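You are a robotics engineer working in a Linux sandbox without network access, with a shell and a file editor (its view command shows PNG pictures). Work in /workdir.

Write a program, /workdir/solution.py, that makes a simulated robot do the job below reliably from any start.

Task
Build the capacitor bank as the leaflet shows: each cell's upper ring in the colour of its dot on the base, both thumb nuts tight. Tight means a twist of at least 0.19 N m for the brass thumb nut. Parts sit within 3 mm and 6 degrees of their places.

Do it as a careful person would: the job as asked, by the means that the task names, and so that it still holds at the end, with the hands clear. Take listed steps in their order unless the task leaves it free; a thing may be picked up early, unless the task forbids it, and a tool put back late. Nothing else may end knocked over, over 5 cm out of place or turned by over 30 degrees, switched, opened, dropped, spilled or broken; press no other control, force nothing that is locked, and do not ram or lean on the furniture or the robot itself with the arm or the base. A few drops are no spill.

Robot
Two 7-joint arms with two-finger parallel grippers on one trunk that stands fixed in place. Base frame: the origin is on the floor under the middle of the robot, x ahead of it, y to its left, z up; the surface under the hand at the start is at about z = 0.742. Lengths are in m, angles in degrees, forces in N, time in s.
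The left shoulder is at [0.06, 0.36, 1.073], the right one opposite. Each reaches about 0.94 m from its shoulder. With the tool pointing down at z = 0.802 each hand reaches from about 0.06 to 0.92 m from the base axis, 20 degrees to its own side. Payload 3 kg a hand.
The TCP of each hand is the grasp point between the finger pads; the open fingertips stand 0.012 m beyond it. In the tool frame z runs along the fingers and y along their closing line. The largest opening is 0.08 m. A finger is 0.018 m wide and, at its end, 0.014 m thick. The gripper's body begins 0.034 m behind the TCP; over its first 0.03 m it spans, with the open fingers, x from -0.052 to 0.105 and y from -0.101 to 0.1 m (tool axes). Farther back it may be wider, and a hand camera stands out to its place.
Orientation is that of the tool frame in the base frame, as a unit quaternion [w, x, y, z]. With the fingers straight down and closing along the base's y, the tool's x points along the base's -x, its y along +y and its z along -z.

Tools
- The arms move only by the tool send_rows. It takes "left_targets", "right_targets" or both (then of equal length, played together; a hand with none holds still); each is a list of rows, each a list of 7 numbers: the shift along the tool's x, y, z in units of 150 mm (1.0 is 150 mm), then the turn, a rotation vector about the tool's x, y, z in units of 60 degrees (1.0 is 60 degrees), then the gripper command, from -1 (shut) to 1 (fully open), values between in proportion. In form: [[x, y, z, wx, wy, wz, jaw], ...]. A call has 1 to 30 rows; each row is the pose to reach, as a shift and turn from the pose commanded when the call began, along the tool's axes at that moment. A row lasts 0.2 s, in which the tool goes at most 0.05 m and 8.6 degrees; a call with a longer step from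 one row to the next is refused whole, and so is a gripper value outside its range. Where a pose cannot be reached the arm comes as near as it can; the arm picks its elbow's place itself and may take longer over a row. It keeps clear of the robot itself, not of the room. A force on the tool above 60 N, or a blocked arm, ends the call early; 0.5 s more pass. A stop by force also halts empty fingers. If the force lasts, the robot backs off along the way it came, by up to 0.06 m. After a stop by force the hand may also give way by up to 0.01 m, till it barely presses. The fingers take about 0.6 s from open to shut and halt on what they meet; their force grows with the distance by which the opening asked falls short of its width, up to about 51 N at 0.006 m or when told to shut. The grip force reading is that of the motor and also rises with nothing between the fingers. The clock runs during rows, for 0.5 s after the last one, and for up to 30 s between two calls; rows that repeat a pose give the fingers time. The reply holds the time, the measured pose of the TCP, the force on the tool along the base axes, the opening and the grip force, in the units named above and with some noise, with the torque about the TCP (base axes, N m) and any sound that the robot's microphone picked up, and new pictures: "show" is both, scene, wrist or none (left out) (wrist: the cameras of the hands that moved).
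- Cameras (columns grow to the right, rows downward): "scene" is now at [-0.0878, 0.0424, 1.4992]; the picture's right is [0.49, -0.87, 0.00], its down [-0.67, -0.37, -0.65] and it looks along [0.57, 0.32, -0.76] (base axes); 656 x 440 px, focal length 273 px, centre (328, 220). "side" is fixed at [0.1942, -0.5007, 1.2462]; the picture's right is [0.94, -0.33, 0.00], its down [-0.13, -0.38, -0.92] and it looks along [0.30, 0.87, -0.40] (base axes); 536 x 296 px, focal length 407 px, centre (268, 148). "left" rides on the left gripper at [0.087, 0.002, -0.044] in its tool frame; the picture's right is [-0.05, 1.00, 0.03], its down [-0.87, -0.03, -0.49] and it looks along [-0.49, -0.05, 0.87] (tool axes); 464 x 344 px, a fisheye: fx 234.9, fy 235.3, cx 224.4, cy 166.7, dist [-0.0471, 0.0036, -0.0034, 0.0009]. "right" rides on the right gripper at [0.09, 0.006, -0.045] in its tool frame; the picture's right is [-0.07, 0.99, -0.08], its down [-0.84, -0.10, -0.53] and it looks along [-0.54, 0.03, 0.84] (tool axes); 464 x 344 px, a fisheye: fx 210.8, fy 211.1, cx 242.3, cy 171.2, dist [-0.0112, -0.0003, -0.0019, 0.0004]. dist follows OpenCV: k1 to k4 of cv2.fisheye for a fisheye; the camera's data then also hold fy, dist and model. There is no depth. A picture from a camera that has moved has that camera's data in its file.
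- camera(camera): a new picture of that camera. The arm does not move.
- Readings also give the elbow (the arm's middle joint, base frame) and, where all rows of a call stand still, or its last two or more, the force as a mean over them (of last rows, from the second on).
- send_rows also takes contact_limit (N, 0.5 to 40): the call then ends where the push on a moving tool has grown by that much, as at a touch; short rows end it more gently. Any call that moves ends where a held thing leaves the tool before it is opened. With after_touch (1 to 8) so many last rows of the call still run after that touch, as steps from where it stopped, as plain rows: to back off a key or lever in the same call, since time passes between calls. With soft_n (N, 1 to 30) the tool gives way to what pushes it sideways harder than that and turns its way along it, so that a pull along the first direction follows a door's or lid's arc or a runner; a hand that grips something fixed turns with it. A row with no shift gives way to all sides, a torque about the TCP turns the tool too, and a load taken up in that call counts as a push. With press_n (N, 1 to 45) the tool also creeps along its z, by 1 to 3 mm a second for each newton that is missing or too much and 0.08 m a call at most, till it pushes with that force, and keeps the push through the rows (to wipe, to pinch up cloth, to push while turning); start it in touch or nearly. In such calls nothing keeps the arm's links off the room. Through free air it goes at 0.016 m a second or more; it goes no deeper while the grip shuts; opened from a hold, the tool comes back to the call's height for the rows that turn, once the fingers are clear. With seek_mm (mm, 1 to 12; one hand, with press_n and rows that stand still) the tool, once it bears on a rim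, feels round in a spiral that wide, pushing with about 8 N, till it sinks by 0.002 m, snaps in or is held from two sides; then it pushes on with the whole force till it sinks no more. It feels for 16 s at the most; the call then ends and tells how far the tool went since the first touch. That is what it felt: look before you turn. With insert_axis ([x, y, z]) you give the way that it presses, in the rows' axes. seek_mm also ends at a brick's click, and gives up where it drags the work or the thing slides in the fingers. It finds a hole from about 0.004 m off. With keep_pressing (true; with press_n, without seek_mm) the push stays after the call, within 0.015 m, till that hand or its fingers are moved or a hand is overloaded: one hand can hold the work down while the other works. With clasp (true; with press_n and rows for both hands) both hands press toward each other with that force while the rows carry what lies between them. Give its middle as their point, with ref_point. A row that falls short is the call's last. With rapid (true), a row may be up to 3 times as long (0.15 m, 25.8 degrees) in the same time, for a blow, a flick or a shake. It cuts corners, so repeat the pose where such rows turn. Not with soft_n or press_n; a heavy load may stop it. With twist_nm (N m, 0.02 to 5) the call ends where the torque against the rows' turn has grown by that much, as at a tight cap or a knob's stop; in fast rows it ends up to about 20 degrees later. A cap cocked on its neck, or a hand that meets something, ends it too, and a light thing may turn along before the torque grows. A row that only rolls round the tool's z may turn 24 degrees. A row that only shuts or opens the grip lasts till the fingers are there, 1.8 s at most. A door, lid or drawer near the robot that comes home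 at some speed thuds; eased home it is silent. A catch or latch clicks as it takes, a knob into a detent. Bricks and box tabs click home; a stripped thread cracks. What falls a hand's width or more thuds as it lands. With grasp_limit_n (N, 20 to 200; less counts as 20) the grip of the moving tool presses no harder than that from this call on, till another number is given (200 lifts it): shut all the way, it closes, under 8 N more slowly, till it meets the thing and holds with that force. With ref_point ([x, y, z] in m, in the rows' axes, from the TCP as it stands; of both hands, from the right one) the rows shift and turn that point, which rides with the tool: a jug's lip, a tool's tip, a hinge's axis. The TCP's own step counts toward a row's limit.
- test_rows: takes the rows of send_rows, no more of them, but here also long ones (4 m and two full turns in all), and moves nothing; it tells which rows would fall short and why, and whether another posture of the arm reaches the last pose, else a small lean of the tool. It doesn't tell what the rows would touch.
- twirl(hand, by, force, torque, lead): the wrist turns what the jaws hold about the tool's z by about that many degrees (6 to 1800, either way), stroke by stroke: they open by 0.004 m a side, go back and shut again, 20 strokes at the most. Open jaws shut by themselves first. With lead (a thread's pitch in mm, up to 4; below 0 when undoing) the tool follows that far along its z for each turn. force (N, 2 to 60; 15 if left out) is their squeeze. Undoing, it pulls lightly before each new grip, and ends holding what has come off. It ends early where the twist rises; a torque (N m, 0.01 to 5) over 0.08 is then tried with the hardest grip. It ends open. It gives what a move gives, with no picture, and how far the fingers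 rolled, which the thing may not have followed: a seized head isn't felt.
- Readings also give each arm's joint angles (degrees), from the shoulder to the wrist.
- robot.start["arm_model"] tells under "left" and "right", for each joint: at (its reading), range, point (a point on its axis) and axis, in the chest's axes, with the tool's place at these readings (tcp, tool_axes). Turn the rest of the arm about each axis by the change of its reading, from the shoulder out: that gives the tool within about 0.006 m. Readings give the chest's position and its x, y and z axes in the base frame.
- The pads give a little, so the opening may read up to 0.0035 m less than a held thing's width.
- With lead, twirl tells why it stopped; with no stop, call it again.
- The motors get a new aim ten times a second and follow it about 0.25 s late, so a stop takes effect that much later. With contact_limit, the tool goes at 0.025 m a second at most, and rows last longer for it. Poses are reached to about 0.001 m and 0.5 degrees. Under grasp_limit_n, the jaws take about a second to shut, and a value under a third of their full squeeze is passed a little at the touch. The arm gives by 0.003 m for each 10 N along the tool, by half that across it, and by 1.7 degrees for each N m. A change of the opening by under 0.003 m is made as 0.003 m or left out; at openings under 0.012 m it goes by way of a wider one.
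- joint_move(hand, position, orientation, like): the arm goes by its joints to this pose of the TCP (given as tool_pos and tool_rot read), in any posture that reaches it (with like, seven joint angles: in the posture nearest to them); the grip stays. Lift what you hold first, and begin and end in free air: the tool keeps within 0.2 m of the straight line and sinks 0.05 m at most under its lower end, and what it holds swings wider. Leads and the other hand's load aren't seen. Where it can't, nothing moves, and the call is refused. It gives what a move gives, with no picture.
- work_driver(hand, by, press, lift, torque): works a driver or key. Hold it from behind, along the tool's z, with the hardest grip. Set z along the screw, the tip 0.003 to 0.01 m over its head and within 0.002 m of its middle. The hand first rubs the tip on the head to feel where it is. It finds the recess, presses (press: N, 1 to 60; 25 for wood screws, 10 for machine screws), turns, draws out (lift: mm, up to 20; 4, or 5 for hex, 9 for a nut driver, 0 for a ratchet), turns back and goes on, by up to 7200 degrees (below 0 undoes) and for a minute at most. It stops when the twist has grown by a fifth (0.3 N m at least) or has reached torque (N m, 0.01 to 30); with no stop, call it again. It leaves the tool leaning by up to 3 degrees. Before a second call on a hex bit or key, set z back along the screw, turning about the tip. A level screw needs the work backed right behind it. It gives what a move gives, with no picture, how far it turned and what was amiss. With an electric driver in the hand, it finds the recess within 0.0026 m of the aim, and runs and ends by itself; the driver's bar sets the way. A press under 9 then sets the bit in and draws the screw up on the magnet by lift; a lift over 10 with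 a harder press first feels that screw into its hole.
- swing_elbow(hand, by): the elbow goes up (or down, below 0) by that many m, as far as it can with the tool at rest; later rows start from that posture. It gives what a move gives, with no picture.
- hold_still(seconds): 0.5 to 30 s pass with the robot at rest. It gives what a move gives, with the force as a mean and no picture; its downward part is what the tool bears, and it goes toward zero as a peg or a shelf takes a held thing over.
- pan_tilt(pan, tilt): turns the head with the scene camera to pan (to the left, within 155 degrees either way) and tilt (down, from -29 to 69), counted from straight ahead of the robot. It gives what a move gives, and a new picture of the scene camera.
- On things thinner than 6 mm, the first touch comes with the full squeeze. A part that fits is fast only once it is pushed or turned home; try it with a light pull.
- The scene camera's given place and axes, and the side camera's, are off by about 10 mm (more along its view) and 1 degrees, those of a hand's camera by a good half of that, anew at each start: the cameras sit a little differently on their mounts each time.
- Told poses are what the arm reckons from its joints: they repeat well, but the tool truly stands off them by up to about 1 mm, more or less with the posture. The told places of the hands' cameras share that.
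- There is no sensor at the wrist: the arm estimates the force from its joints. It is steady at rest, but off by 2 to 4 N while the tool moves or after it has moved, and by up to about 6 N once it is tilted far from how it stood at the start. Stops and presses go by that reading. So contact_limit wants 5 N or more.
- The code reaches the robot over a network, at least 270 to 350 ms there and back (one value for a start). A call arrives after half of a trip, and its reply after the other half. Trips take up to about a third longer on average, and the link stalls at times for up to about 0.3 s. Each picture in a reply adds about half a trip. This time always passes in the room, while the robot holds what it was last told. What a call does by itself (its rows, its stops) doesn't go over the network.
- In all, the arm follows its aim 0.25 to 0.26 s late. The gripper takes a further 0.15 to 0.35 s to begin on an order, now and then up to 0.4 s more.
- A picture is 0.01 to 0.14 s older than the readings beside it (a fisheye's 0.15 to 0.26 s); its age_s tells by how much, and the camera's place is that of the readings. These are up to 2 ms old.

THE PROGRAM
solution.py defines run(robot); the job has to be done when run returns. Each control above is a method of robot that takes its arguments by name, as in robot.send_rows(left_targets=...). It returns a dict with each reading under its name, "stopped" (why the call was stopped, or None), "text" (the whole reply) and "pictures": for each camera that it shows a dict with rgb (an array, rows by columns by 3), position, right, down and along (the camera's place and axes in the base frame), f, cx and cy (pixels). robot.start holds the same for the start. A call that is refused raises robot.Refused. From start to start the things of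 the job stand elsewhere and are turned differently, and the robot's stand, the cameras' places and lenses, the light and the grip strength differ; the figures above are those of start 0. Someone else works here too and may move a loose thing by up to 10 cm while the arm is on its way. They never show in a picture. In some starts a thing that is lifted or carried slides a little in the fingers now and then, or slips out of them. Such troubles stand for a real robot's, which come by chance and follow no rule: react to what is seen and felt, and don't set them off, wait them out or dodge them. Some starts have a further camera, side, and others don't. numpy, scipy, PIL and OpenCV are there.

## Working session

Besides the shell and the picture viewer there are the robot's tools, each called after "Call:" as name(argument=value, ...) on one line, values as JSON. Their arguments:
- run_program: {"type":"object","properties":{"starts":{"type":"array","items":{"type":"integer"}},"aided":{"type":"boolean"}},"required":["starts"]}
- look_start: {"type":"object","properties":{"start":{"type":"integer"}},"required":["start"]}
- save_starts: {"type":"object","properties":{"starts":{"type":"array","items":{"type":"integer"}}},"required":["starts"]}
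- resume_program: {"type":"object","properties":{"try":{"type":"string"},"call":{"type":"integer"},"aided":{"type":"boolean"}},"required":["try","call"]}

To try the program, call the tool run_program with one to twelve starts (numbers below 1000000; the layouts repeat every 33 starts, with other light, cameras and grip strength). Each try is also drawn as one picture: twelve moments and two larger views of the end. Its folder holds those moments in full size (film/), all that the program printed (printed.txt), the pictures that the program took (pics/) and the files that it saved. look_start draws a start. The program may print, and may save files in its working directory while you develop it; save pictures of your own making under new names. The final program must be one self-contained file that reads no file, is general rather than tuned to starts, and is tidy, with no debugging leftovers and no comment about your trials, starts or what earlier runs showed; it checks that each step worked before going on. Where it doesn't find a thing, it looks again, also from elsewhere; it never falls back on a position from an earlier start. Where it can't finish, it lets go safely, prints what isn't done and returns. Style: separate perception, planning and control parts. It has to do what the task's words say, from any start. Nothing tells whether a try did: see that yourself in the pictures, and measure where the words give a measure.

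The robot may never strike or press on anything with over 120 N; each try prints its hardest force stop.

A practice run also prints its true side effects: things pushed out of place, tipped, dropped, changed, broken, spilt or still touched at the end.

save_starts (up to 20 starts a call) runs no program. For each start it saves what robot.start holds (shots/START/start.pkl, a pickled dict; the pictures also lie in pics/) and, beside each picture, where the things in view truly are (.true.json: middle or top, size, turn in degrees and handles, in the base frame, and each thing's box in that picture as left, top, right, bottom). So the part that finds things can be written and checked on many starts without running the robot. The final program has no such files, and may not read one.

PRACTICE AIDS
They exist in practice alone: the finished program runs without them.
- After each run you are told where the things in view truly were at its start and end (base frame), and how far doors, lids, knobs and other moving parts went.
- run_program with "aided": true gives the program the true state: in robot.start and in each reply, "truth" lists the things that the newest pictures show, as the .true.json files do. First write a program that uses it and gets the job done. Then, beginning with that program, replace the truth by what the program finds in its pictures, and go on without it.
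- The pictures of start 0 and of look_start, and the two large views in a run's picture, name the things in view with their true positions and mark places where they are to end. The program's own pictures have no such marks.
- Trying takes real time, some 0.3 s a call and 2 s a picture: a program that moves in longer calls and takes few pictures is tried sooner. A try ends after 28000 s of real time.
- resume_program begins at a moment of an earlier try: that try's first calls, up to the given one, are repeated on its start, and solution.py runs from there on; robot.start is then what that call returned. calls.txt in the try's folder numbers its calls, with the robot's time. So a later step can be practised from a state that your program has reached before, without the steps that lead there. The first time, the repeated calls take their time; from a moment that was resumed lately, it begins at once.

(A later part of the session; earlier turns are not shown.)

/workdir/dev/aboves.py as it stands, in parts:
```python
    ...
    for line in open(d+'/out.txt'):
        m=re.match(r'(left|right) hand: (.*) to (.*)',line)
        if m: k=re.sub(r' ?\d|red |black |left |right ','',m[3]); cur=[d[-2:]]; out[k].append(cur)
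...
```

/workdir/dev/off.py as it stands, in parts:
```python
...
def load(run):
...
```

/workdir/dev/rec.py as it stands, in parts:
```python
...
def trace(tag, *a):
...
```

```bash
cd /workdir && cat src/e_find.py
```

```text
# ======================================================================================
# Perception: finding things
# ======================================================================================

# How a part may rest: the tilt of its z and the height of its middle (mm).
STANCES = {"link": [(0, 3)], "frame": [(0, 4.5)], "bar": [(0, 4)], "cell": [(90, 17.5), (0, 39), (180, 39)],
           "nut": [(0, 6.5), (180, 6.5), (90, 13)], **dict.fromkeys(POSTS, [(0, 11), (109, 7.7), (180, 11)])}
LEANS = [(12, 80), (100, 168)]  # the tilts of a part that leans on something
MAIN_PAINT = {"link": "copper", "frame": "dark", "bar": "white", "cell": "blue",
              "red post": "brass", "black post": "brass", "nut": "brass"}
GROUNDS = np.array([0, 14.5, 7, 22]) * MM  # the bench, the base or the board's rails, a flat part, the tray
# How a hand at work may have shifted or turned the loose base.
DRAGS = np.r_[pose(lattice(*[[0, -7 * MM, 7 * MM]] * 2, [0]).reshape(-1, 3)), pose(rotation=turn(Z, [3, -3, -6, -10, -15]))]
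SURE = 0.22


@dataclass
class Area:
    """A rectangle on the bench top: ranges of x and y in a level frame."""
    frame: np.ndarray
    x: tuple
    y: tuple

    def grid(self, step, heights=(0.0,)):
        return carry(self.frame, lattice(np.arange(*self.x, step), np.arange(*self.y, step), heights))

    def holds(self, points):
        x, y, _ = np.moveaxis(carry(inverse(self.frame), points), -1, 0)
        return (self.x[0] < x) & (x < self.x[1]) & (self.y[0] < y) & (y < self.y[1])


def best_views(views, point, count, screens=()):
    """The nearest views that look down on a point."""
    good = [v for v in views if angle_between(v.place - point, Z) < 66 and v.shows(point, screens)]
    return sorted(good, key=lambda v: length(v.place - point))[:count]


def likeness(shape, frames, views, screens=(), swapped=False):
    """For each of a stack of poses, how well the colours there agree with each of the shape's paints (0 to 1)."""
    spots, paints = shape.painted_spots
    if swapped:
        paints = np.array([PAINTS.index({"red": "black", "black": "red"}.get(paint, paint)) for paint in PAINTS])[paints]
    points, normals = carry(frames, spots[:, 0]), spots[:, 1] @ frames[:, :3, :3].transpose(0, 2, 1)
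    groups, agreed, total = np.equal.outer(paints, np.unique(paints)).astype(float), 0, 1e-6
    for view in views:
        looks, seen = view.paint_at(points, paints)
        weight = np.maximum((unit(view.place - points) * normals).sum(-1), 0) * (view.shows(points, screens) if screens else seen)
        agreed, total = agreed + (looks * weight) @ groups, total + weight @ groups
    return np.average(np.sqrt(agreed / total), -1, np.minimum(total, 8)) ** 2 if views else np.zeros(len(frames))


def colour_seeds(views, area, paint, solids, count):
    """Places in space that have this paint in the views that show them, the clearest first."""
    points = area.grid(5 * MM, np.array([6, 13, 20, 28, 37, 47, 58, 70, 84, 98, 112]) * MM)
    total, weights, witnesses = 0, 2.0, 0
    for view in views:
        looks, seen = view.paint_at(points, PAINTS.index(paint))
        weight = seen / ((points - view.place) ** 2).sum(-1)
        total, weights, witnesses = total + looks * weight, weights + weight, witnesses + seen
    score = total / weights * (witnesses > 1)
    likely = score > 0.1
    score[likely] *= np.min([solid.distance(points[likely]) for solid in solids], axis=0) > 3 * MM
    return points[tuple(peaks(ndimage.gaussian_filter(score, (1.4, 1.4, 0.6)), (7, 7, 9), 0.2, count).T)]


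def search_colours(shape, seed, tilts, lowest, views):
    """The pose near a seed, in a range of tilts and with its middle not under the lowest, whose colours agree best."""
    rng, reach = np.random.default_rng(1), length(shape.spots[:, 0], axis=1).max()
    spread = np.array([0.25 * reach, 0.25 * reach, 0.2 * reach, 25, 18])
    trials = np.c_[seed + rng.normal(size=(250, 3)) * spread[:3], rng.uniform(0, 360, 250), rng.uniform(*tilts, 250)]
    for _ in range(6):
        trials[:, 2], trials[:, 4] = np.maximum(trials[:, 2], lowest), np.clip(trials[:, 4], *tilts)
        frames = pose(trials[:, :3], turn(Z, trials[:, 3]) @ turn(X, trials[:, 4]))
        scores = likeness(shape, frames, views)
        best, spread = np.argsort(-scores)[:8], spread * 0.65
        trials = np.repeat(trials[best], 8, axis=0) + rng.normal(size=(64, 5)) * spread
    return scores[best[0]], frames[best[0]]


def guess_by_colour(kind, shape, views, area, solids, may_lean):
    stances = [((tilt, tilt), area.frame[2, 3] + height * shape.unit) for tilt, height in STANCES[kind]]
    stances += [(tilts, min(lowest for _, lowest in stances)) for tilts in LEANS if may_lean]
    guesses = []
    for seed in colour_seeds(views, area, MAIN_PAINT[kind], solids, 14):
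        near = best_views(views, seed, 4, solids)
        found = [search_colours(shape, seed, tilts, lowest, near) for tilts, lowest in stances]
        guesses += [guess for score, guess in found if score > max(0.2, 0.6 * max(other for other, _ in found))]
    return guesses


def guess_by_outline(shape, paint, views, area, ground, yaws, count, step=2 * MM):
    """Level poses, standing so high over the bench, in which the edges and the paint of a flat top show best."""
    rim, face = shape.top
    points = area.grid(step, [ground + face[0, 2] - shape.spots[:, 0, 2].min()])[:, :, 0]
    edges, painted, weights = 0, 0, 2.0
    for view in views:
        colours, (looks, seen) = np.log(view.colours(points) + 10), view.paint_at(points, PAINTS.index(paint))
        slope = cv2.Sobel(colours, -1, 0, 1) + 1j * cv2.Sobel(colours, -1, 1, 0)
        weight = seen / ((points - view.place) ** 2).sum(-1)
        edges = edges + weight * (slope ** 2).sum(-1) / ((abs(slope) ** 2).sum(-1) + 0.6)
        painted, weights = painted + weight * looks, weights + weight
    size = [fft.next_fast_len(n + 40) for n in edges.shape]
    edges, painted = (fft.fft2((image / weights).astype(np.complex64), size) for image in (edges, painted))

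    def mean_under(spectrum, offsets, values):
        stencil = np.zeros_like(spectrum)
        np.add.at(stencil, tuple((np.rint(offsets[:, :2] / step).astype(int) % size).T), values)
        return fft.ifft2(spectrum * fft.fft2(stencil).conj()).real[:len(points), :points.shape[1]] / len(offsets)

    rotations = turn(Z, yaws)
    scores = [mean_under(edges, rim[:, 0] @ rotation.T, -(rim[:, 1] @ rotation.T @ [1, 1j, 0]) ** 2)
              * np.sqrt(abs(mean_under(painted, face @ rotation.T, 1)) + 0.03) for rotation in rotations]
    best = np.argmax(scores, 0)
    return [pose(points[i, j] - face[0, 2] * Z, area.frame[:3, :3] @ rotations[best[i, j]])
            for i, j in peaks(np.max(scores, 0), 7, 0.06, count)]


def settled(kind, shape, frame, bench):
    """The pose set exactly into its stance, and onto the bench, where it is nearly so."""
    axis = frame[:3, 2]
    for tilt, height in STANCES[kind]:
        if abs(angle_between(axis, Z) - tilt) < (1.5 if kind in BEAMS else 5):
            frame = pose(frame[:3, 3], turn(unit(np.cross(Z, axis)), tilt - angle_between(axis, Z)) @ frame[:3, :3])
            if frame[2, 3] < bench + (height + 2.5 * (height < 30)) * shape.unit:  # in the tray a cell stands a little higher
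                frame[2, 3] = bench + height * shape.unit
    return frame


def sureness_of(shape, frame, support, views, screens, least_agreement=0.0):
    """From edges and colours; nil if the colours would agree better with red and black swapped."""
    screens = list(screens) + [solid.moved(frame) for solid in shape.solids]
    agreed, swapped = (likeness(shape, frame[None], views, screens, swap)[0] for swap in (False, True))
    return support ** 2 * np.sqrt(max(agreed, least_agreement)) * (agreed > swapped - 1e-6)


def judge(kind, shape, guess, views, screens, bench):
    """Refines a guess in several views. Returns how sure it is that the part is there, and its pose."""
    frame, _ = fit(shape, guess, views, LEVEL * [1, 1, 8, 1, 1, 1], (6, 4, 3, 2) if kind == "cell" else (3, 2), screens)
    frame, support = fit(shape, settled(kind, shape, frame, bench), views, LEVEL, (2, 2), screens)
    if 0.3 < support < 0.8:
        tilted, more = fit(shape, frame, views, FREE, (4, 3, 3, 2, 2), screens)
        if more > support + (0.22 if kind == "link" else 0.1):
            frame, support = tilted, more - 0.05
    if kind == "cell" and not sureness_of(shape, frame, support, views, screens):
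        frame = frame @ pose(rotation=turn(X, 180))
    return sureness_of(shape, frame, support, views, screens), settled(kind, shape, frame, bench)


def near_solids(solids, point, reach):
    return [solid for solid in solids if solid.distance(point) < reach]


def find_parts(kind, shape, views, area, solids, hints, thorough):
    """Candidates (sureness, pose) for parts of a kind; unless thorough, only as such parts are laid out."""
    guesses, found = list(hints), []
    if kind != "cell":
        yaws = {"frame": np.arange(-90, 90, 1.5), "bar": np.arange(-90, 90, 1.5), "link": np.arange(-90, 90, 6)}.get(kind, [0])
        for ground in GROUNDS if thorough else GROUNDS[:2 if kind == "link" else 1]:
            guesses += guess_by_outline(shape, MAIN_PAINT[kind], views, area, ground, yaws, 4 + COUNTS[kind])
    if kind == "cell" or (thorough and kind not in BEAMS):
        guesses += guess_by_colour(kind, shape, views, area, solids, thorough)
    for guess in guesses:
        screens = near_solids(solids, guess[:3, 3], 0.1 + max(SIZES[kind]) * MM / 2)
        near = best_views(views, guess[:3, 3], 5, screens)
        if len(near) > 1 and likeness(shape, guess[None], near)[0] > 0.15:
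            found.append(judge(kind, shape, guess, near, screens, area.frame[2, 3]))
    return found


def find_plate(shape, views, area, yaws):
    """The pose of a large dark plate that lies on the bench, or None."""
    guesses = guess_by_outline(shape, "dark", views, area, 0, yaws, 4, 3 * MM)
    fits = [fit(shape, guess, views, LEVEL, (6, 4, 3, 2)) for guess in guesses]
    frame, support = max(fits, key=lambda result: result[1], default=(None, 0))
    return frame if support > 0.35 else None


def print_agreement(views, frame, x_range, y_range):
    """How well the views agree on fine detail, for each point of a grid on the x-y plane of a frame."""
    total, squares, count = 0, 1e-3, 0
    for view in views:
        points, colours = level_map(view, frame, x_range, y_range, 4 * MM)
        grey = np.log(colours.mean(-1) + 10)
        seen = view.paint_at(points, 0)[1]
        detail = np.clip(cv2.GaussianBlur(grey, (0, 0), 0.8) - cv2.GaussianBlur(grey, (0, 0), 3), -0.1, 0.1) * seen
        total, squares, count = total + detail, squares + detail ** 2, count + seen
    return (total ** 2 - squares) / (count * (count - 1) + 2)


def find_leaflet(views, mat):
    """The leaflet on its stand behind the mat, as a solid, or None: the plane in which the views agree on its print."""
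    def plane(values):
        return mat @ pose(values[0] * Y, turn(Z, values[1]) @ turn(X, LEAFLET_LEAN))

    def agreement(values):
        return print_agreement(views, plane(values), (-0.26, 0.24), (0.02, 0.24)).mean()

    best = max(lattice(np.arange(0.08, 0.3, 0.012), np.arange(-20, 21, 5)).reshape(-1, 2), key=agreement)
    for share in (0.5, 0.3, 0.15):
        best = max(best + share * lattice([-0.012, 0, 0.012], [-5, 0, 5]).reshape(-1, 2), key=agreement)
    columns = print_agreement(views, plane(best), (-0.4, 0.4), (0.02, 0.2)).mean(1)
    printed, _ = ndimage.label(ndimage.binary_closing(columns > 0.45 * np.percentile(columns, 80), np.ones(9)))
    span = -0.4 + 4 * MM * np.flatnonzero(printed == np.argmax(np.bincount(printed, printed > 0)))
    half_width = np.ptp(span) / 2 + 6 * MM
    if not 0.17 < half_width < 0.28:
        return None
    return Solid(plane(best) @ pose([span.mean(), 0.72 * half_width, -0.08]), (half_width, 0.72 * half_width, 0.08))


# ======================================================================================
# Perception: what is known of the bench
# ======================================================================================

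@dataclass(eq=False)
class Part:
    kind: str
    frame: np.ndarray
    built_in: bool = False


class Scene:
    """The base, the fixtures round it, and the parts where they were last seen."""

    def __init__(self, base, scale):
        self.begin(base, scale)

    def begin(self, base, scale):
        """Knows of nothing but the base, and is wary of where the fixtures may be."""
        self.base, self.scale, self.unit = base, scale, scale * MM
        self.shapes, self.base_shape = kit_shapes(scale), base_shape(scale)
        self.mat = base @ pose(-BASE_HEIGHT * self.unit * Z)
        self.bench = self.mat[2, 3]
        self.area = Area(self.mat, (-0.55, 0.55), (-0.35, 0.3))
        self.parts, self.hints = [], []  # hints: places into which a part may have dropped
        self.fixtures = {"bench": self.block((-1, -0.35, -0.05), (1.5, 1, 0)),
                         "wall": self.block((-1, -1, -1), (-0.3, 1, 2)),
                         "tray": self.block((-0.4, -0.2, 0), (-0.17, 0.2, 0.09)),
                         "instruments": self.block((0.38, -0.05, 0), (1.5, 1, 0.15)),
                         "leaflet": Solid(self.mat @ pose(0.06 * Y, turn(X, LEAFLET_LEAN)) @ pose(-0.2 * Z), (0.35, 0.38, 0.2))}

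    def block(self, low, high):
        return Solid(self.mat @ pose(np.add(low, high) / 2), np.subtract(high, low) / 2)

    def around(self, point, reach):
        x, y, _ = carry(inverse(self.mat), point)
        return Area(self.mat, (x - reach, x + reach), (y - reach, y + reach))

    def solids_of(self, part):
        return [solid.moved(part.frame) for solid in self.shapes[part.kind].solids]

    def solids(self, without=None):
        return (list(self.fixtures.values()) + [solid.moved(self.base) for solid in self.base_shape.solids]
                + [solid for part in self.parts if part is not without for solid in self.solids_of(part)])

    def loose(self, kind):
        return [part for part in self.parts if part.kind == kind and not part.built_in]

    def is_on_bank(self, part):
        return (abs(carry(inverse(self.base), part.frame[:3, 3])[:2]) < self.base_shape.solids[0].half[:2]).all()

    def missing(self):
        return [kind for kind, count in COUNTS.items() if sum(part.kind == kind for part in self.parts) < count]

    def find_fixtures(self, views, views_of_base):
        """Replaces the first wary guesses of the fixtures by what the views show. Tells whether all were found."""
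        mat = find_plate(mat_shape(), views, self.area, np.arange(-30, 30, 0.5))
        if mat is None:
            return False
        self.mat = pose([*mat[:2, 3], self.bench], turn(Z, heading(mat[:3, 0])))
        self.area = Area(self.mat, (-0.45, 0.52), (-0.23, 0.42))
        self.fixtures.update({name: self.block(*corners) for name, corners in FURNITURE.items()})
        leaflet = find_leaflet(views + views_of_base, self.mat)
        self.fixtures["leaflet"] = leaflet or self.fixtures["leaflet"]
        return self.find_tray(views, self.area) and leaflet is not None

    def find_tray(self, views, area):
        shape = tray_shape(self.scale)
        tray = find_plate(shape, views, area, np.arange(0, 180, 2))
        if tray is not None:
            self.fixtures["tray"] = shape.solids[0].moved(tray)
        return tray is not None

    def tray_places(self):
        """The poses of cells that stand in the tray's holes, either way up."""
        tray, height = self.fixtures["tray"], self.bench + CELL_IN_TRAY * self.unit
        return [pose([*carry(tray.frame, [x, y, 0])[:2], height], turn(X, tilt)) for x, y, _ in tray.holes for tilt in (0, 180)]

    def add_board(self):
        """The links' board lies under their row."""
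        links = np.array([part.frame[:3, 3] for part in self.parts if part.kind == "link"])
        links = links[links[:, 2] > self.bench + 8 * MM]
        if len(links) > 1:
            along = np.linalg.svd(links - links.mean(0))[2][0]
            middle = links.mean(0) - (3 * self.unit + 0.0125) * Z
            self.fixtures["board"] = Solid(pose(middle, turn(Z, heading(along))), (0.135, 0.02, 0.01))
            self.fixtures["board's foot"] = Solid(pose(middle - 5 * MM * Z, turn(Z, heading(along))), (0.14, 0.05, 0.01))

    def find_missing(self, views, area, thorough=False):
        """Adds the parts that are not known yet and show in the area. Returns the places of the doubtful candidates."""
        doubts = []
        for group in (["frame", "bar"], ["cell"], ["link"], ["nut", "red post", "black post"]):
            found = []
            for kind in [kind for kind in group if kind in self.missing()]:
                hints = [hint.frame for hint in self.hints if hint.kind == kind] + self.tray_places() * (kind == "cell")
                found += [(sureness, Part(kind, frame))
                          for sureness, frame in find_parts(kind, self.shapes[kind], views, area, self.solids(), hints, thorough)]
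            for sureness, part in sorted(found, key=lambda candidate: -candidate[0]):
                if sureness > SURE / 2 and part.kind in self.missing() and self.has_room(part):
                    if sureness > SURE:
                        self.parts.append(part)
                    if sureness < 2 * SURE:
                        doubts.append(part.frame[:3, 3])
        return doubts

    def has_room(self, part):
        """Whether a part could be there, on the bench and without sharing its place with another."""
        for other in self.parts:
            rise = other.frame[2, 3] - part.frame[2, 3]
            if other is not part and abs(rise) < 0.025 and (other.kind == part.kind or other.kind not in BEAMS):
                inside = carry(part.frame, 0.6 * self.shapes[part.kind].spots[:, 0]) + rise * Z
                if np.mean(np.min([solid.distance(inside) for solid in self.solids_of(other)], 0) < 0) > 0.25:
                    return False
        return self.fixtures["bench"].distance(np.r_[part.frame[:2, 3], self.bench - 0.01]) < 0

    def screens(self, frame, without=None, reach=0.3):
        return near_solids(self.solids(without), frame[:3, 3], reach)

    def see_part(self, part, guess, views, spread, reaches):
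        """How sure it is that the part is near a guess, and its pose there."""
        shape, screens = self.shapes[part.kind], self.screens(guess, part)
        frame, support = fit(shape, guess, views, spread, reaches, screens)
        sureness = sureness_of(shape, frame, support, views, screens, 0.2 * (part.kind in ("link", "nut")))  # glare can bleach these
        trace("see", part.kind, shape, guess, frame, views, screens, support, sureness)
        return sureness, frame

    def see_resting(self, part, views):
        """The pose of a part near where it was last seen, or None if the last view doesn't show it there.

        Only views from two places tell its height.
        """
        frame, turns = part.frame, part.kind in PLATES or abs(part.frame[2, 2]) < 0.9
        spread = np.array([5 * MM, 5 * MM, 0.1 * MM, 0.05, 0.05, 5 if turns else 0.01])
        views = [view for view in views if not self.fixtures["leaflet"].hides(view.place, frame[:3, 3])] or views
        if len(views) > 1:
            ray = views[0].place - frame[:3, 3]
            guesses = [shifted(frame, rise * MM * ray / ray[2]) for rise in (0, -3, 3, -6, 6)]
            _, frame = max((self.see_part(part, guess, views, spread * [1, 1, 10, 1, 1, 1], FINE) for guess in guesses), key=first)
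            frame = settled(part.kind, self.shapes[part.kind], frame, self.bench)
        sureness, frame = max((self.see_part(part, frame, views[-1:], spread, reaches) for reaches in (FINE, COARSE)), key=first)
        return frame if sureness > 0.6 * SURE else None

    def see_placed(self, part, place, views):
        """The pose of a part near its place, or None. It is taken to sit flat, unless the views speak against that."""
        flat_sureness, flat = self.see_part(part, place, views, SEATED, FINE)
        free_sureness, free = max((self.see_part(part, guess, views, FREE, FINE) for guess in (part.frame, shifted(place, 4 * MM * Z))), key=first)
        if max(flat_sureness, free_sureness) < 0.8 * SURE:
            return None
        return flat if flat_sureness > 0.72 * free_sureness else free

    def see_nut(self, nut, seat, view):
        """The pose of a nut on the rod over its seat, or None."""
        sureness, frame = max((self.see_part(nut, shifted(seat, rise * MM * Z), [view], UPRIGHT, (3, 2, 2)) for rise in (0, 2, 4, 6)), key=first)
        return frame if sureness > SURE else None

    def bank(self):
        """The base with all that is built on it, as one shape."""
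        shape = Shape(quorum=150).join(self.base_shape, np.eye(4))
        for part in self.parts:
            if part.built_in:
                shape.join(self.shapes[part.kind], inverse(self.base) @ part.frame)
        return shape

    def loose_solids(self):
        return [solid for part in self.parts if not part.built_in for solid in self.solids_of(part)]

    def should_show_bank(self, view):
        edges, _ = self.bank().facing(carry(inverse(self.base), view.place))
        return view.shows(carry(self.base, edges[:, 0]), self.loose_solids()).sum() > 250

    def see_bank(self, views):
        """Brings the bank to where the views show it, and the views into line with it. Returns those that show it."""
        bank, screens, seen = self.bank(), self.loose_solids(), []
        for view in views:
            hand = pose(view.tool[:3, 3])
            guesses = hand @ DRAGS @ inverse(hand) @ self.base
            frame, support = best_fit(bank, guesses, [view], DRIFT, COARSE, screens, hand, enough=0.55)
            trace("base", "base", bank, self.base, frame, [view], screens, support, 0)
            if support > (0.35 if is_near(frame, self.base, 3 * MM) else 0.5):
                seen.append((view, frame))
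        if seen:
            self.move_base(np.mean([frame for _, frame in seen], axis=0))
        for view, frame in seen:
            view.drift = self.base @ inverse(frame) @ view.drift
        return [view for view, _ in seen]

    def find_bank(self, views):
        """Finds the bank, also if it has been moved a long way. Returns the views that show it."""
        for view in views:
            found = find_base(view, self.base[:3, 3], 0.28)
            if found and abs(found[1] / self.scale - 1) < 0.03 and not is_near(found[0], self.base, 3 * MM):
                self.move_base(found[0])
        return self.see_bank(views)

    def move_base(self, frame):
        """The base can only slide on the bench; it takes along what is built on it."""
        frame = pose([*frame[:2, 3], self.base[2, 3]], turn(Z, heading(frame[:3, 0])))
        for part in self.parts:
            if part.built_in:
                part.frame = frame @ inverse(self.base) @ part.frame
        self.base = frame

    def see_held(self, part, held, slack, view):
        """The pose of a part in the tool's frame, or None. It is taken to lie as it did, unless the view speaks against that.

        Between the pads it can only slide and swivel, and twist by the slack of a grip that is askew.
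        """
        if part.kind in POSTS:  # too little of a post shows past the fingers
            return held
        shape, tool, screens = self.shapes[part.kind], view.tool, self.screens(view.tool, part, 0.12)
        frame, support = fit(shape, tool @ held, [view], GRIPPED, (3, 2, 2), screens, tool)
        trace("kept", part.kind, shape, tool @ held, frame, [view], screens, support, 0)
        if support < 0.78:
            spread = np.array([3 * MM, (0.3 + 0.1 * slack) * MM, 3 * MM, 0.3 + slack, 6, 0.3 + slack])
            slides = lattice([-6 * MM, 0, 6 * MM], [0], [-4 * MM, 0, 4 * MM, 8 * MM], [0], [-16, -8, 0, 8, 16], [0]).reshape(-1, 6)
            guesses = np.array([nudged(tool @ held, slide, tool) for slide in slides])
            guesses = [tool @ held, *guesses[np.argsort(-likeness(shape, guesses, [view]))[:12 * (support < 0.55)]]]
            slid, more = best_fit(shape, guesses, [view], spread, (20, 14, *COARSE) if slack > 3 else COARSE, screens, tool, enough=0.7)
            if more > support + 0.1:
                frame, support = slid, more
        trace("held", part.kind, shape, tool @ held, frame, [view], screens, support, 0)
        return inverse(tool) @ frame if support > 0.45 else None

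    def review(self, views, area):
        """Forgets the loose parts that these views should show and don't, and finds what is missing in the area.

        Returns the places that deserve a nearer look.
        """
        self.find_bank(views)
        if area.holds(self.fixtures["tray"].frame[:3, 3]):
            self.find_tray(views, self.around(self.fixtures["tray"].frame[:3, 3], 0.24))
        for part in [part for part in self.parts if not part.built_in and area.holds(part.frame[:3, 3])]:
            screens = self.screens(part.frame, part)
            near = best_views(views, part.frame[:3, 3], 4, screens)
            if len(near) > 1:
                sureness, part.frame = judge(part.kind, self.shapes[part.kind], part.frame, near, screens, self.bench)
                if sureness < SURE:
                    self.parts.remove(part)
        return self.find_missing(views, area, thorough=True)


def trace(*args):
    pass
```

```bash
cd /workdir && export OMP_NUM_THREADS=1 OPENBLAS_NUM_THREADS=1 && grep -v '~' runs/024_start74/out.txt | sed -n 49,75p | cut -c1-160; awk '/\[152\] sink/{f=1} /\[180\] grip/{f=0} f' runs/024_start74/out.txt | cut -c1-140 | head -40; cat dev/show.py; python3 dev/show.py 024_start74 raw 157 160
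```

```text
trouble: the lower link 1 does not go in
   [254] t=643 cost 0.7 at [463.34 323.45 768.82] tilt 11/11 grip [-1.13 -0.86 11.29]
left hand: link to lower link 1
   [271] t=679 cost 1.5 at [567.02  70.63 749.89] tilt 10/10 grip [ 0.   0.  10.8]
   [278] grip 18.0 18.9 14.0
   [279] DROP link at [566.5  71.6 890.3]
   [280] KEY heard: thud
trouble: the link has slipped
left hand: link to lower link 1
   [295] t=728 cost 5.6 at [575.28  62.62 749.89] tilt 10/10 grip [ 0.   0.  10.8]
   [302] grip 18.0 18.9 14.0
   [311] sink [0.1 0.2 0. ] False miss [0.4 0.1 0.3]
   [319] lower link 1 [ 0.3 -0.   0.1] [-0.3 -0.2 -0. ]
left hand: frame to cell frame
   [319] t=779 cost 2.9 at [377.57 356.25 751.33] tilt 10/10 grip [ 0.    0.   10.56]
   [326] grip 11.4 9.6 14.0
   [327] DROP frame at [377.4 356.3 862.8]
trouble: the frame has slipped
left hand: frame to cell frame
   [343] t=826 cost 3.6 at [365.99 355.17 751.33] tilt 20/20 grip [ 0.    0.   11.54]
   [350] grip 47.4 48.0 14.0
   [359] sink [ 0.5  0.  69.4] False miss [ 0.5 69.9  0.2]
   [361] sink [ 0.2 -0.1 -0.1] True miss [0.8 1.2 0.3]
   [369] cell frame [0.5 0.  0.1] [ 0.3  0.4 -0. ]
left hand: cell to cell 5
   [369] t=886 cost 5.5 at [328.68 773.11 763.8 ] tilt 36/55 grip [-5.73  0.   19.36]
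   [376] grip 31.5 33.6 14.0
   [152] sink [ 0.2 -0.1  0.3] False miss [0.4 0.5 0.2]
      [160] ~base base d [-0.1 -0.1 -0.3] r [ 0.  0. -0.] sup 0.73 0.00
      [160] ~base base d [ 0.4  0.  -0.2] r [0.  0.  0.2] sup 0.71 0.00
      [160] ~see link d [-0.4  0.2 -0. ] r [ 0.  -0.   0.1] sup 0.80 0.35
      [160] ~see link d [0.4 0.8 0.1] r [ 0.7 -5.2  0.1] sup 0.86 0.49
      [160] ~see link d [-0.1  0.1 -4.2] r [ 0.7 -3.4  0.1] sup 0.82 0.37
   [160] lower link 1 [0.2 0.4 5.1] [-0.1 -0.2 -0.5]
trouble: the lower link 1 does not sit right
      [173] ~base base d [32.3  6.8 -0.2] r [ 0.  -0.   5.5] sup 0.37 0.00
      [173] ~base base d [ 3.1  6.9 -0.4] r [ 0.  -0.   0.1] sup 0.34 0.00
      [173] ~base base d [-1.3  6.5  0.2] r [-0.  -0.   0.1] sup 0.29 0.00
      [173] ~base base d [25.6  8.5  0.4] r [ 0.  -0.   0.5] sup 0.74 0.00
left hand: link to lower link 1
   [173] t=316 cost 11.3 at [455.82 485.66 762.85] tilt 11/10 grip [ 0.   0.  10.8]
      [176] ~see link d [ 0.2 -0.2  0. ] r [ 0.  -0.  -1.1] sup 0.84 0.64
      [176] ~see link d [ 0.2 -0.2  0. ] r [ 0.  -0.  -1.2] sup 0.85 0.65
      [178] ~see link d [-0.1 -0.7  1.1] r [-0.   0.   0.4] sup 0.79 0.53
      [178] ~see link d [-0.5 -0.1  0.9] r [-0.   0.   0.1] sup 0.84 0.32
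      [178] ~see link d [-0.2  0.9 -1.6] r [-0.  -0.   0.5] sup 0.78 0.51
      [178] ~see link d [1.1 0.1 0. ] r [-0.  -0.   2.5] sup 0.94 0.40
      [178] ~see link d [-0.   0.7 -2.3] r [0.  0.  0.5] sup 0.70 0.39
      [178] ~see link d [-0.1  0.2 -0. ] r [-0.   0.   0.3] sup 0.76 0.47
      [178] ~see link d [ 0.   0.4 -0. ] r [-0.   0.   1.6] sup 0.77 0.49
"""show.py run [raw] [crop=l,t,r,b] [k=scale] [c=cols] idx... : pictures of a run with the fits drawn in"""
import sys; sys.path.insert(0,'/workdir/dev')
from dims import *
def load_t(run):
    L,E,V=load(run); T=pickle.load(open(f'/workdir/runs/{run}/trace.pkl','rb'))
    sc=[t[7] for t in T if t[1] in('see','held')][0]
    T=[t[:7]+(sc,)+t[8:] if t[1]=='base' else t for t in T]
    for t in T:
        if t[1] in('see','base','held') and t[0] in V: V[t[0]].eye.correction=t[8]
    return L,E,V,T
def shape_of(kind,s): return base_shape(s) if kind=='base' else kit_shapes(s)[kind]
if __name__=='__main__':
    run=sys.argv[1]; a=sys.argv[2:]; o=dict(x.split('=') for x in a if '=' in x); L,E,V,T=load_t(run); k=float(o.get('k',1.4)); ims=[]
    l,t_,r,b=map(int,o.get('crop','0,0,464,344').split(','))
    for i in [int(x) for x in a if x.isdigit()]:
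        i=min(j for j in V if j>=i); v=V[i]; im=(255*(v.rgb.clip(0,255)/255)**.75).astype(np.uint8)[t_:b,l:r,::-1]; im=cv2.resize(im,None,fx=k,fy=k,interpolation=cv2.INTER_CUBIC)
        for t in T:
            if t[0]==i and t[1] in('see','base','held') and 'raw' not in a:
                sh=shape_of(t[2],t[7]); e,_=sh.facing(carry(inverse(t[4]),v.place)); P=carry(t[4],e[:,0]); P=P[v.shows(P,[Solid(*s) for s in t[5]])]
                for p in (v.project(P)-[l,t_]+.5)*k-.5: cv2.circle(im,tuple(np.rint(p*8).astype(int)),6,{'see':(255,0,255),'base':(0,255,255),'held':(0,255,0)}[t[1]],-1,cv2.LINE_AA,3)
        cv2.putText(im,str(i),(4,16),0,.55,(0,255,255),2); ims.append(im)
    sheet(ims,min(len(ims),int(o.get('c',2))))
```

View /workdir/v/m.png

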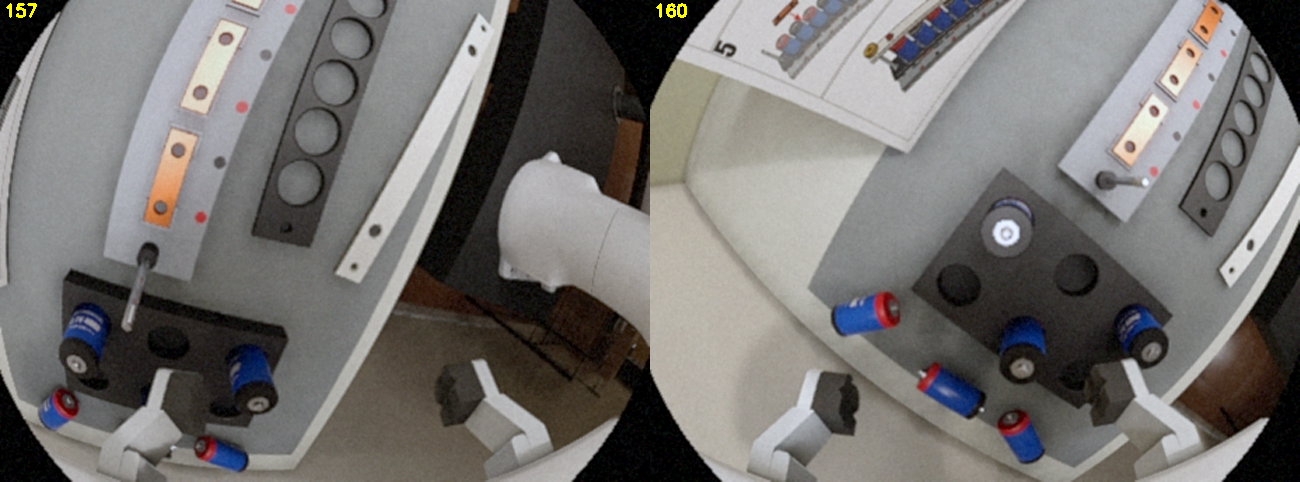

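```bash
cd /workdir && export OMP_NUM_THREADS=1 OPENBLAS_NUM_THREADS=1 && cat src/d_gcal.py src/d_fit.py dev/job.py; python3 - <<'E'
import pickle,numpy as np
np.set_printoptions(suppress=True,precision=1,linewidth=200)
T=pickle.load(open('runs/024_start74/trace.pkl','rb'))
for t in T:
    if t[1]=='state' and t[0]<330: b=t[2]['base']; print(t[0],b[:3,3]*1e3,np.degrees(np.arctan2(b[1,0],b[0,0])).round(1),[(q[1][:2,3]*1e3).round().tolist() for q in t[2]['parts'] if q[0]=='link'])
L=pickle.load(open('runs/024_start74/log.pkl','rb'))
for i in (160,163,166,170,173,178,189):
    if 'truth' in L[i][2]: print(i,[t['centre'] for t in L[i][2]['truth'] if 'link' in t['name']])
print([i for i in range(160,190) if L[i][0]=='camera'])
E
```

```text
# ======================================================================================
# Perception: the base's dots, and the calibration of the cameras on them
# ======================================================================================

def spot_strength(image, radius):
    """How far each pixel stands out over all of a ring around it."""
    image = cv2.GaussianBlur(image, (0, 0), radius / 5)
    ring = np.rint(radius * np.array([turn(Z, a)[:2, 0] for a in range(0, 360, 45)])).astype(int)
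    return np.min([image - np.roll(image, offset, (0, 1)) for offset in ring], axis=0)


def find_base(view, centre, reach):
    """The frame and the scale of a base whose six dots show near a point, or None."""
    points, colours = level_map(view, pose(centre), (-reach, reach), (-reach, reach), MM)
    logs = np.log(colours + 8)
    red, dark = spot_strength(logs[..., 0] - logs[..., 1], 6), spot_strength(-logs[..., 0], 6)
    reds = peaks(red, 9, 0.1, 40)
    red, dark = ndimage.maximum_filter(red, 5), ndimage.maximum_filter(dark, 5)
    best, row = 0.07, None
    for one, five in itertools.permutations(reds, 2):
        cells = np.rint(one + (five - one) * np.arange(6)[:, None] / 4).astype(int)
        if 0.8 < length(five - one) / (4 * PITCH) < 1.22 and 0 <= cells.min() and cells.max() < len(red):
            score = np.sort(np.r_[red[tuple(cells[::2].T)], dark[tuple(cells[1::2].T)]])[:2].mean()
            if score > best:
                best, row = score, points[tuple(cells.T)]
    if row is None:
        return None
    scale, rotation = length(row[5] - row[0]) / (5 * PITCH * MM), turn(Z, heading(row[5] - row[0]))
    return pose(row.mean(0) - rotation @ DOTS.mean(0) * scale * MM, rotation), scale


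def resized(frame, factor):
    return frame @ np.diag([factor, factor, factor, 1.0])


def locate_dots(view, centre):
    """The pixels at the middles of the six dots, or None."""
    found = find_base(view, centre, 0.2)
    if found is None:
        return None
    frame, support = fit(with_dots(Shape(spacing=1.2)), resized(*found), [view], FREE, (2, 2, 2))
    return view.project(carry(frame, DOTS * MM)) if support > 0.6 else None


def dot_pixels(eye, tools, base, values):
    """Where the dots appear from each tool pose.

    The values change the base (shift, heading, size) and the camera's mount (shift, turn).
    """
    base = resized(nudged(base, np.r_[values[:3], 0, 0, values[3]], pose(base[:3, 3])), 1 + values[4])
    cameras = tools @ eye.told_mount @ pose(values[5:8], turn(values[8:], 1))
    return eye.project(carry(inverse(cameras) @ base, DOTS * MM))


CALIBRATION_SPREAD = np.array([0.1, 0.1, 0.05, 20, 0.2, 0.01, 0.01, 0.02, 1.5, 1.5, 1.5])


def dot_weights(eye, tools, base):
    """For each view, what turns its misses into independent ones: the told tool pose is a little off, too."""
    wobbles = [pose(step[:3], turn(step[3:], 1)) for step in np.diag([0.25 * MM] * 3 + [0.04] * 3)]
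    still = dot_pixels(eye, tools, base, np.zeros(11))
    slopes = np.stack([dot_pixels(eye, tools @ wobble, base, np.zeros(11)) - still for wobble in wobbles], -1)
    slopes = slopes.reshape(len(tools), 12, 6)
    return inverse(np.linalg.cholesky(0.08 ** 2 * np.eye(12) + slopes @ slopes.transpose(0, 2, 1)))


def most_telling(eye, tools, base, count):
    """Indices of those tool poses from which the dots pin the camera's mount down best."""
    slopes = np.stack([dot_pixels(eye, tools, base, step) - dot_pixels(eye, tools, base, 0 * step)
                       for step in np.diag(CALIBRATION_SPREAD) * 1e-4], axis=-1).reshape(len(tools), 12, 11) * 1e4
    slopes = dot_weights(eye, tools, base) @ slopes
    gains = slopes.transpose(0, 2, 1) @ slopes
    matter = (CALIBRATION_SPREAD * [0, 0, 1, 0.002, 0.15, 1, 1, 1, 0.002, 0.002, 0.002]) ** 2
    known, chosen = np.eye(11), []
    for _ in range(min(count, len(tools))):
        doubt = np.einsum("nii,i->n", inverse(known + gains), matter)
        doubt[chosen] = np.inf
        chosen.append(int(np.argmin(doubt)))
        known = known + gains[chosen[-1]]
    return chosen


def calibrate(eye, views, base, scale, base_known):
    """Corrects the camera's mount from views of the dots. Returns the base's frame and scale, or None."""
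    seen = [(view.tool, locate_dots(view, base[:3, 3])) for view in views]
    seen, sized = [pair for pair in seen if pair[1] is not None], resized(base, scale)
    spread = CALIBRATION_SPREAD.copy()
    if base_known:
        spread[2], spread[4] = MM, 0.002
    while len(seen) >= 7:
        tools, pixels = map(np.array, zip(*seen))
        weights = dot_weights(eye, tools, sized)

        def misses(values):
            return (weights @ (dot_pixels(eye, tools, sized, values) - pixels).reshape(-1, 12, 1))[..., 0]

        values = least_squares(lambda v: np.r_[misses(v * spread).ravel(), v], np.zeros(11), method="lm").x * spread
        worst = np.sqrt((misses(values) ** 2).mean(1))
        if worst.max() < 3:
            eye.correction = pose(values[5:8], turn(values[8:], 1))
            return pose(base[:3, 3] + values[:3], turn(Z, values[3]) @ base[:3, :3]), scale * (1 + values[4])
        del seen[int(np.argmax(worst))]
    return None


# ======================================================================================
# Perception: fitting a shape to the edges in pictures
# ======================================================================================

@dataclass
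class Match:
    """A shape's edge samples in one view, with the nearest edges of the picture."""
    points: np.ndarray
    across: np.ndarray
    found: np.ndarray
    trust: np.ndarray
    outline: np.ndarray


def match_edges(view, shape, into_camera, reach, screens):
    """Looks for the picture's edges up to reach pixels beside those of the shape."""
    edges, outline = shape.facing(inverse(into_camera)[:3, 3])
    seen = view.shows(carry(view.frame @ into_camera, edges[:, 0]), screens)
    edges, outline = edges[seen], outline[seen]
    if len(edges) < 5:
        return None
    pixels = view.eye.project(carry(into_camera, edges[:, 0]))
    along = unit(view.eye.project(carry(into_camera, edges[:, 0] + 0.1 * MM * edges[:, 1])) - pixels)
    across, offsets = along @ [[0, 1], [-1, 0]], np.arange(-reach - 1, reach + 1.1, 0.5)
    lines = pixels[:, None] + offsets[:, None] * across[:, None]
    beside = [sample(view.light, lines + side * along[:, None], cv2.INTER_LANCZOS4) for side in (-0.8, 0.8)]
    light, askew = np.mean(beside, 0), length(beside[1] - beside[0], axis=-1)[:, 2:-2] / 1.6
    slope, colours = length(light[:, 2:] - light[:, :-2], axis=-1), np.maximum(light, 0) ** (1 / GAMMA)
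    before, here, after = slope[:, :-2], slope[:, 1:-1], slope[:, 2:]
    offsets = offsets[2:-2] + 0.25 * (after - before) / np.maximum(2 * here - before - after, 1e-6)
    contrast = length(colours[:, 3:-1] - colours[:, 1:-3], axis=-1) / (3 + 0.035 * colours[:, 2:-2].mean(-1))
    contrast *= ((here >= before) & (here > after)) * ramp(askew / (here + 1e-6), 0.9, 0.4)
    best = np.arange(len(edges)), np.argmax(contrast / (1.5 + contrast) / (1 + 2 * (offsets / reach) ** 2), axis=1)
    found = (pixels * across).sum(1) + np.clip(offsets[best], -reach - 1, reach + 1)
    return Match(edges[:, 0], across, found, contrast[best] ** 3 / (1 + contrast[best] ** 3), outline)


def align(shape, views, into_cameras, spread, reaches, screens=()):
    """Finds the values for which the shape's edges fall on those of the pictures.

    into_cameras maps values to the shape's pose in each camera; the values are expected within about
    spread of zero. Returns them, their covariance, and the share of the outline that is borne out.
    """
    values, covariance, support = np.zeros(len(spread)), np.diag(spread ** 2), 0.0
    for reach in reaches:
        matches = [match_edges(view, shape, frame, reach, screens) for view, frame in zip(views, into_cameras(values))]
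        if not any(matches):
            return values, covariance, 0.0

        def misses(trial):
            return np.concatenate([(view.eye.project(carry(frame, match.points)) * match.across).sum(1) - match.found
                                   for view, frame, match in zip(views, into_cameras(trial), matches) if match])

        trust = np.concatenate([match.trust for match in matches if match])
        worth = np.concatenate([np.where(match.outline, 1.0, 0.6) for match in matches if match])
        miss = left = misses(values)
        slopes = np.stack([misses(values + step) - miss for step in np.diag(spread) * 1e-3], 1) * 1e3
        for tolerance in (0.6, 0.4, 0.3, 0.25, 0.25):
            weighted = slopes.T * (2 * trust * worth / (1 + (left / (tolerance * reach)) ** 2) ** 1.5)
            doubt = inverse(weighted @ slopes + np.eye(len(spread)))
            step = -doubt @ (weighted @ miss + values / spread)
            left = miss + slopes @ step
        values, covariance = values + step * spread, doubt * np.outer(spread, spread)
        support = worth @ (trust / (1 + (left / 1.1) ** 6)) / max(worth.sum(), shape.quorum)
    return values, covariance, support


def nudged(frame, values, pivot):
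    """The frame, shifted along and turned about the axes of a pivot frame by six values."""
    return pivot @ pose(values[:3], turn(values[3:6], 1)) @ inverse(pivot) @ frame


COARSE, FINE = (9, 7, 5, 4, 3, 2, 2), (4, 3, 2, 2)
LEVEL = np.array([5 * MM, 5 * MM, 0.3 * MM, 0.05, 0.05, 5])
FREE = np.array([5 * MM, 5 * MM, 3 * MM, 5, 5, 5])
SEATED = np.array([MM, MM, 0.03 * MM, 0.02, 0.02, 1])
UPRIGHT = np.array([0.1 * MM, 0.1 * MM, 2 * MM, 0.2, 0.2, 0.01])
GRIPPED = np.array([0.08 * MM, 0.2 * MM, 0.08 * MM, 0.2, 0.3, 0.2])
DRIFT = np.array([2 * MM, 2 * MM, 0.5 * MM, 0.05, 0.05, 1.6])


def fit(shape, guess, views, spread=LEVEL, reaches=FINE, screens=(), pivot=None):
    """The shape's pose near a guess, and how well the pictures bear it out (0 to 1)."""
    pivot = pose(guess[:3, 3]) if pivot is None else pivot
    cameras = inverse(np.array([view.frame for view in views]))
    values, _, support = align(shape, views, lambda v: cameras @ nudged(guess, v, pivot), spread, reaches, screens)
    return nudged(guess, values, pivot), support


def best_fit(shape, guesses, *how, enough):
    """Fits from one guess after another till one is borne out well enough. Returns the best pose and its support."""
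    best = guesses[0], 0.0
    for guess in guesses:
        best = max(best, fit(shape, guess, *how), key=itemgetter(1))
        if best[1] > enough:
            break
    return best


"""job_at(run, idx): a Job with the state last saved at or before that call, and the arms as they stood at idx"""
from show import *
import types
exec(open('/workdir/dev/restore.py').read())
_C={}
def job_at(run,idx):
    if run not in _C: _C.clear(); _C[run]=load_t(run)
    L,E,V,T=_C[run]; J=Job(types.SimpleNamespace(start=L[0][2])); restore(J,[t[2] for t in T if t[1]=='state' and t[0]<=idx][-1])
    for a in J.arms: a.note([r for n,k,r in L[:idx+1] if 'left_tool_pos' in r][-1]); a.asked=a.tool
    return J,L,V,T
84 [461.7 405.  760.4] -86.6 [[307.0, 130.0], [524.0, 174.0], [469.0, 163.0], [415.0, 150.0], [365.0, 145.0]]
109 [461.1 405.  760.4] -86.7 [[307.0, 130.0], [524.0, 174.0], [461.0, 406.0], [415.0, 150.0], [365.0, 145.0]]
136 [460.4 404.7 760.4] -87.0 [[307.0, 130.0], [524.0, 174.0], [460.0, 405.0], [465.0, 324.0], [365.0, 145.0]]
173 [460.5 405.8 760.4] 93.4 [[307.0, 130.0], [524.0, 174.0], [460.0, 405.0], [455.0, 487.0], [456.0, 486.0]]
218 [460.4 405.5 760.4] 93.0 [[307.0, 130.0], [524.0, 174.0], [460.0, 405.0], [456.0, 486.0], [464.0, 325.0]]
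254 [460.2 405.3 760.4] 92.9 [[307.0, 130.0], [524.0, 174.0], [460.0, 405.0], [456.0, 486.0], [463.0, 323.0]]
271 [459.3 404.9 760.4] -86.8 [[307.0, 130.0], [524.0, 174.0], [459.0, 405.0], [464.0, 324.0], [567.0, 71.0]]
295 [459.5 404.5 760.4] -86.8 [[307.0, 130.0], [524.0, 174.0], [460.0, 405.0], [464.0, 324.0], [575.0, 63.0]]
319 [459.4 405.  760.4] -86.7 [[307.0, 130.0], [524.0, 174.0], [460.0, 406.0], [464.0, 324.0], [455.0, 486.0]]
160 [[0.307, 0.13, 0.763], [0.456, 0.486, 0.763], [0.465, 0.324, 0.763], [0.461, 0.405, 0.763], [0.525, 0.174, 0.763]]
163 [[0.307, 0.13, 0.763], [0.456, 0.486, 0.763], [0.465, 0.324, 0.763], [0.461, 0.405, 0.763], [0.525, 0.174, 0.763]]
166 [[0.307, 0.13, 0.763], [0.456, 0.486, 0.763], [0.465, 0.324, 0.763], [0.461, 0.405, 0.763], [0.525, 0.174, 0.763]]
170 [[0.307, 0.13, 0.763], [0.456, 0.486, 0.763], [0.465, 0.324, 0.763], [0.461, 0.405, 0.763], [0.525, 0.174, 0.763]]
173 [[0.307, 0.13, 0.763], [0.456, 0.486, 0.763], [0.465, 0.324, 0.763], [0.461, 0.405, 0.763], [0.525, 0.174, 0.763]]
178 [[0.307, 0.13, 0.763], [0.456, 0.486, 0.763], [0.465, 0.324, 0.763], [0.461, 0.405, 0.763], [0.525, 0.174, 0.763]]
189 [[0.307, 0.13, 0.763], [0.464, 0.325, 0.769], [0.465, 0.324, 0.763], [0.46, 0.405, 0.763], [0.525, 0.174, 0.763]]
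[160, 164, 167, 170, 173, 176, 178, 182, 184, 186, 189]
```

```bash
cd /workdir && export OMP_NUM_THREADS=1 OPENBLAS_NUM_THREADS=1 && python3 - <<'E'
import pickle,numpy as np,glob
np.set_printoptions(suppress=True,precision=0,linewidth=200)
h=lambda b:np.degrees(np.arctan2(b[1,0],b[0,0]))
print('headings',np.array([h(pickle.load(open(f'dev/scenes/{n}.pkl','rb'))[1]['base']) for n in range(33)]))
def rel(n):
    st,D=pickle.load(open(f'dev/scenes/{n}.pkl','rb')); return h(D['base'])-h(D['mat'])
print('vs mat',np.array([rel(n) for n in range(33)]))
for f in sorted(glob.glob('runs/02[0234]_*/trace.pkl')):
    T=[t for t in pickle.load(open(f,'rb')) if t[1]=='state']; o=[]
    for a,b in zip(T,T[1:]):
        d=np.linalg.norm((a[2]['base']-b[2]['base'])[:3,3])*1e3; r=h(np.linalg.inv(a[2]['base'])@b[2]['base'])
        if d>9 or abs(r)>6: o.append(f'{a[0]}-{b[0]}: {d:.0f}mm {r:.0f}deg')
    if o: print(f[5:17],o)
E
grep -c 'bank is not where' runs/02[0234]_*/out.txt | grep -v ':0'; grep -h 'trouble' runs/02[023]_*/out.txt | sed -E 's/(left|right) //; s/ [0-9]//' | cut -c1-70| sort | uniq -c | sort -rn
```

```text
headings [ -81. -106. -102.  -96.  -96.  -85.  -71. -121.  -87.  -80.  -87.  -77.  -98.  -96.  -85.  -89.  -82. -105. -107.  -81.  -73.  -83.  -79. -103.  -93.  -80.  -80. -100.  -94.  -92.  -86.  -79.  -70.]
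vs mat [  0.  -1.  -4.   3.   4.  14.  10.   0.  -0.  -0.  -0.  -0.  -0.   1.   6.   2.   5. -12.  -4.  -0.   8.  -0.   3.  -4.   0.  -0.   0.  -3.   0.   1.  -0.  15.  12.]
020_start33/ ['600-646: 10mm -3deg']
020_start46/ ['108-135: 10mm 1deg']
020_start67/ ['744-762: 188mm -106deg', '826-844: 36mm -14deg']
023_start64/ ['126-148: 10mm -0deg']
023_start94/ ['80-113: 29mm 0deg']
024_start74/ ['136-173: 1mm -180deg', '254-271: 1mm -180deg']
runs/020_start33/out.txt:1
runs/020_start38/out.txt:1
runs/020_start39/out.txt:2
runs/020_start42/out.txt:1
runs/020_start45/out.txt:1
runs/022_start68/out.txt:1
      9 trouble: the thumb nut does not sit right
      7 trouble: the bank is not where it was
      4 trouble: the nut is not where it was
      4 trouble: the cell does not sit right
      4 trouble: no link can be brought into its place
      2 trouble: the thumb nut is not where it was
      2 trouble: the red post is not where it was
      2 trouble: the link has slipped
      2 trouble: the fingers did not close on the cell
      2 trouble: the arm stopped on its way: stopped (left hand): the held thi
      2 trouble: no cell can be brought into its place
      1 trouble: there is no clear way for the arm
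      1 trouble: the thumb nut does not go in
      1 trouble: the red post has slipped
      1 trouble: the red post does not go in
      1 trouble: the nut has slipped
      1 trouble: the link is not where it was
      1 trouble: the link has slid too far in the fingers
      1 trouble: the frame has slipped
      1 trouble: the fingers did not get round the link
      1 trouble: the fingers did not get round the bar
      1 trouble: the fingers did not close on the nut
      1 trouble: the cell is not where it was
      1 trouble: the cell has slipped
      1 trouble: the black post is not where it was
      1 trouble: the arm stopped on its way: stopped (right hand): the held th
```

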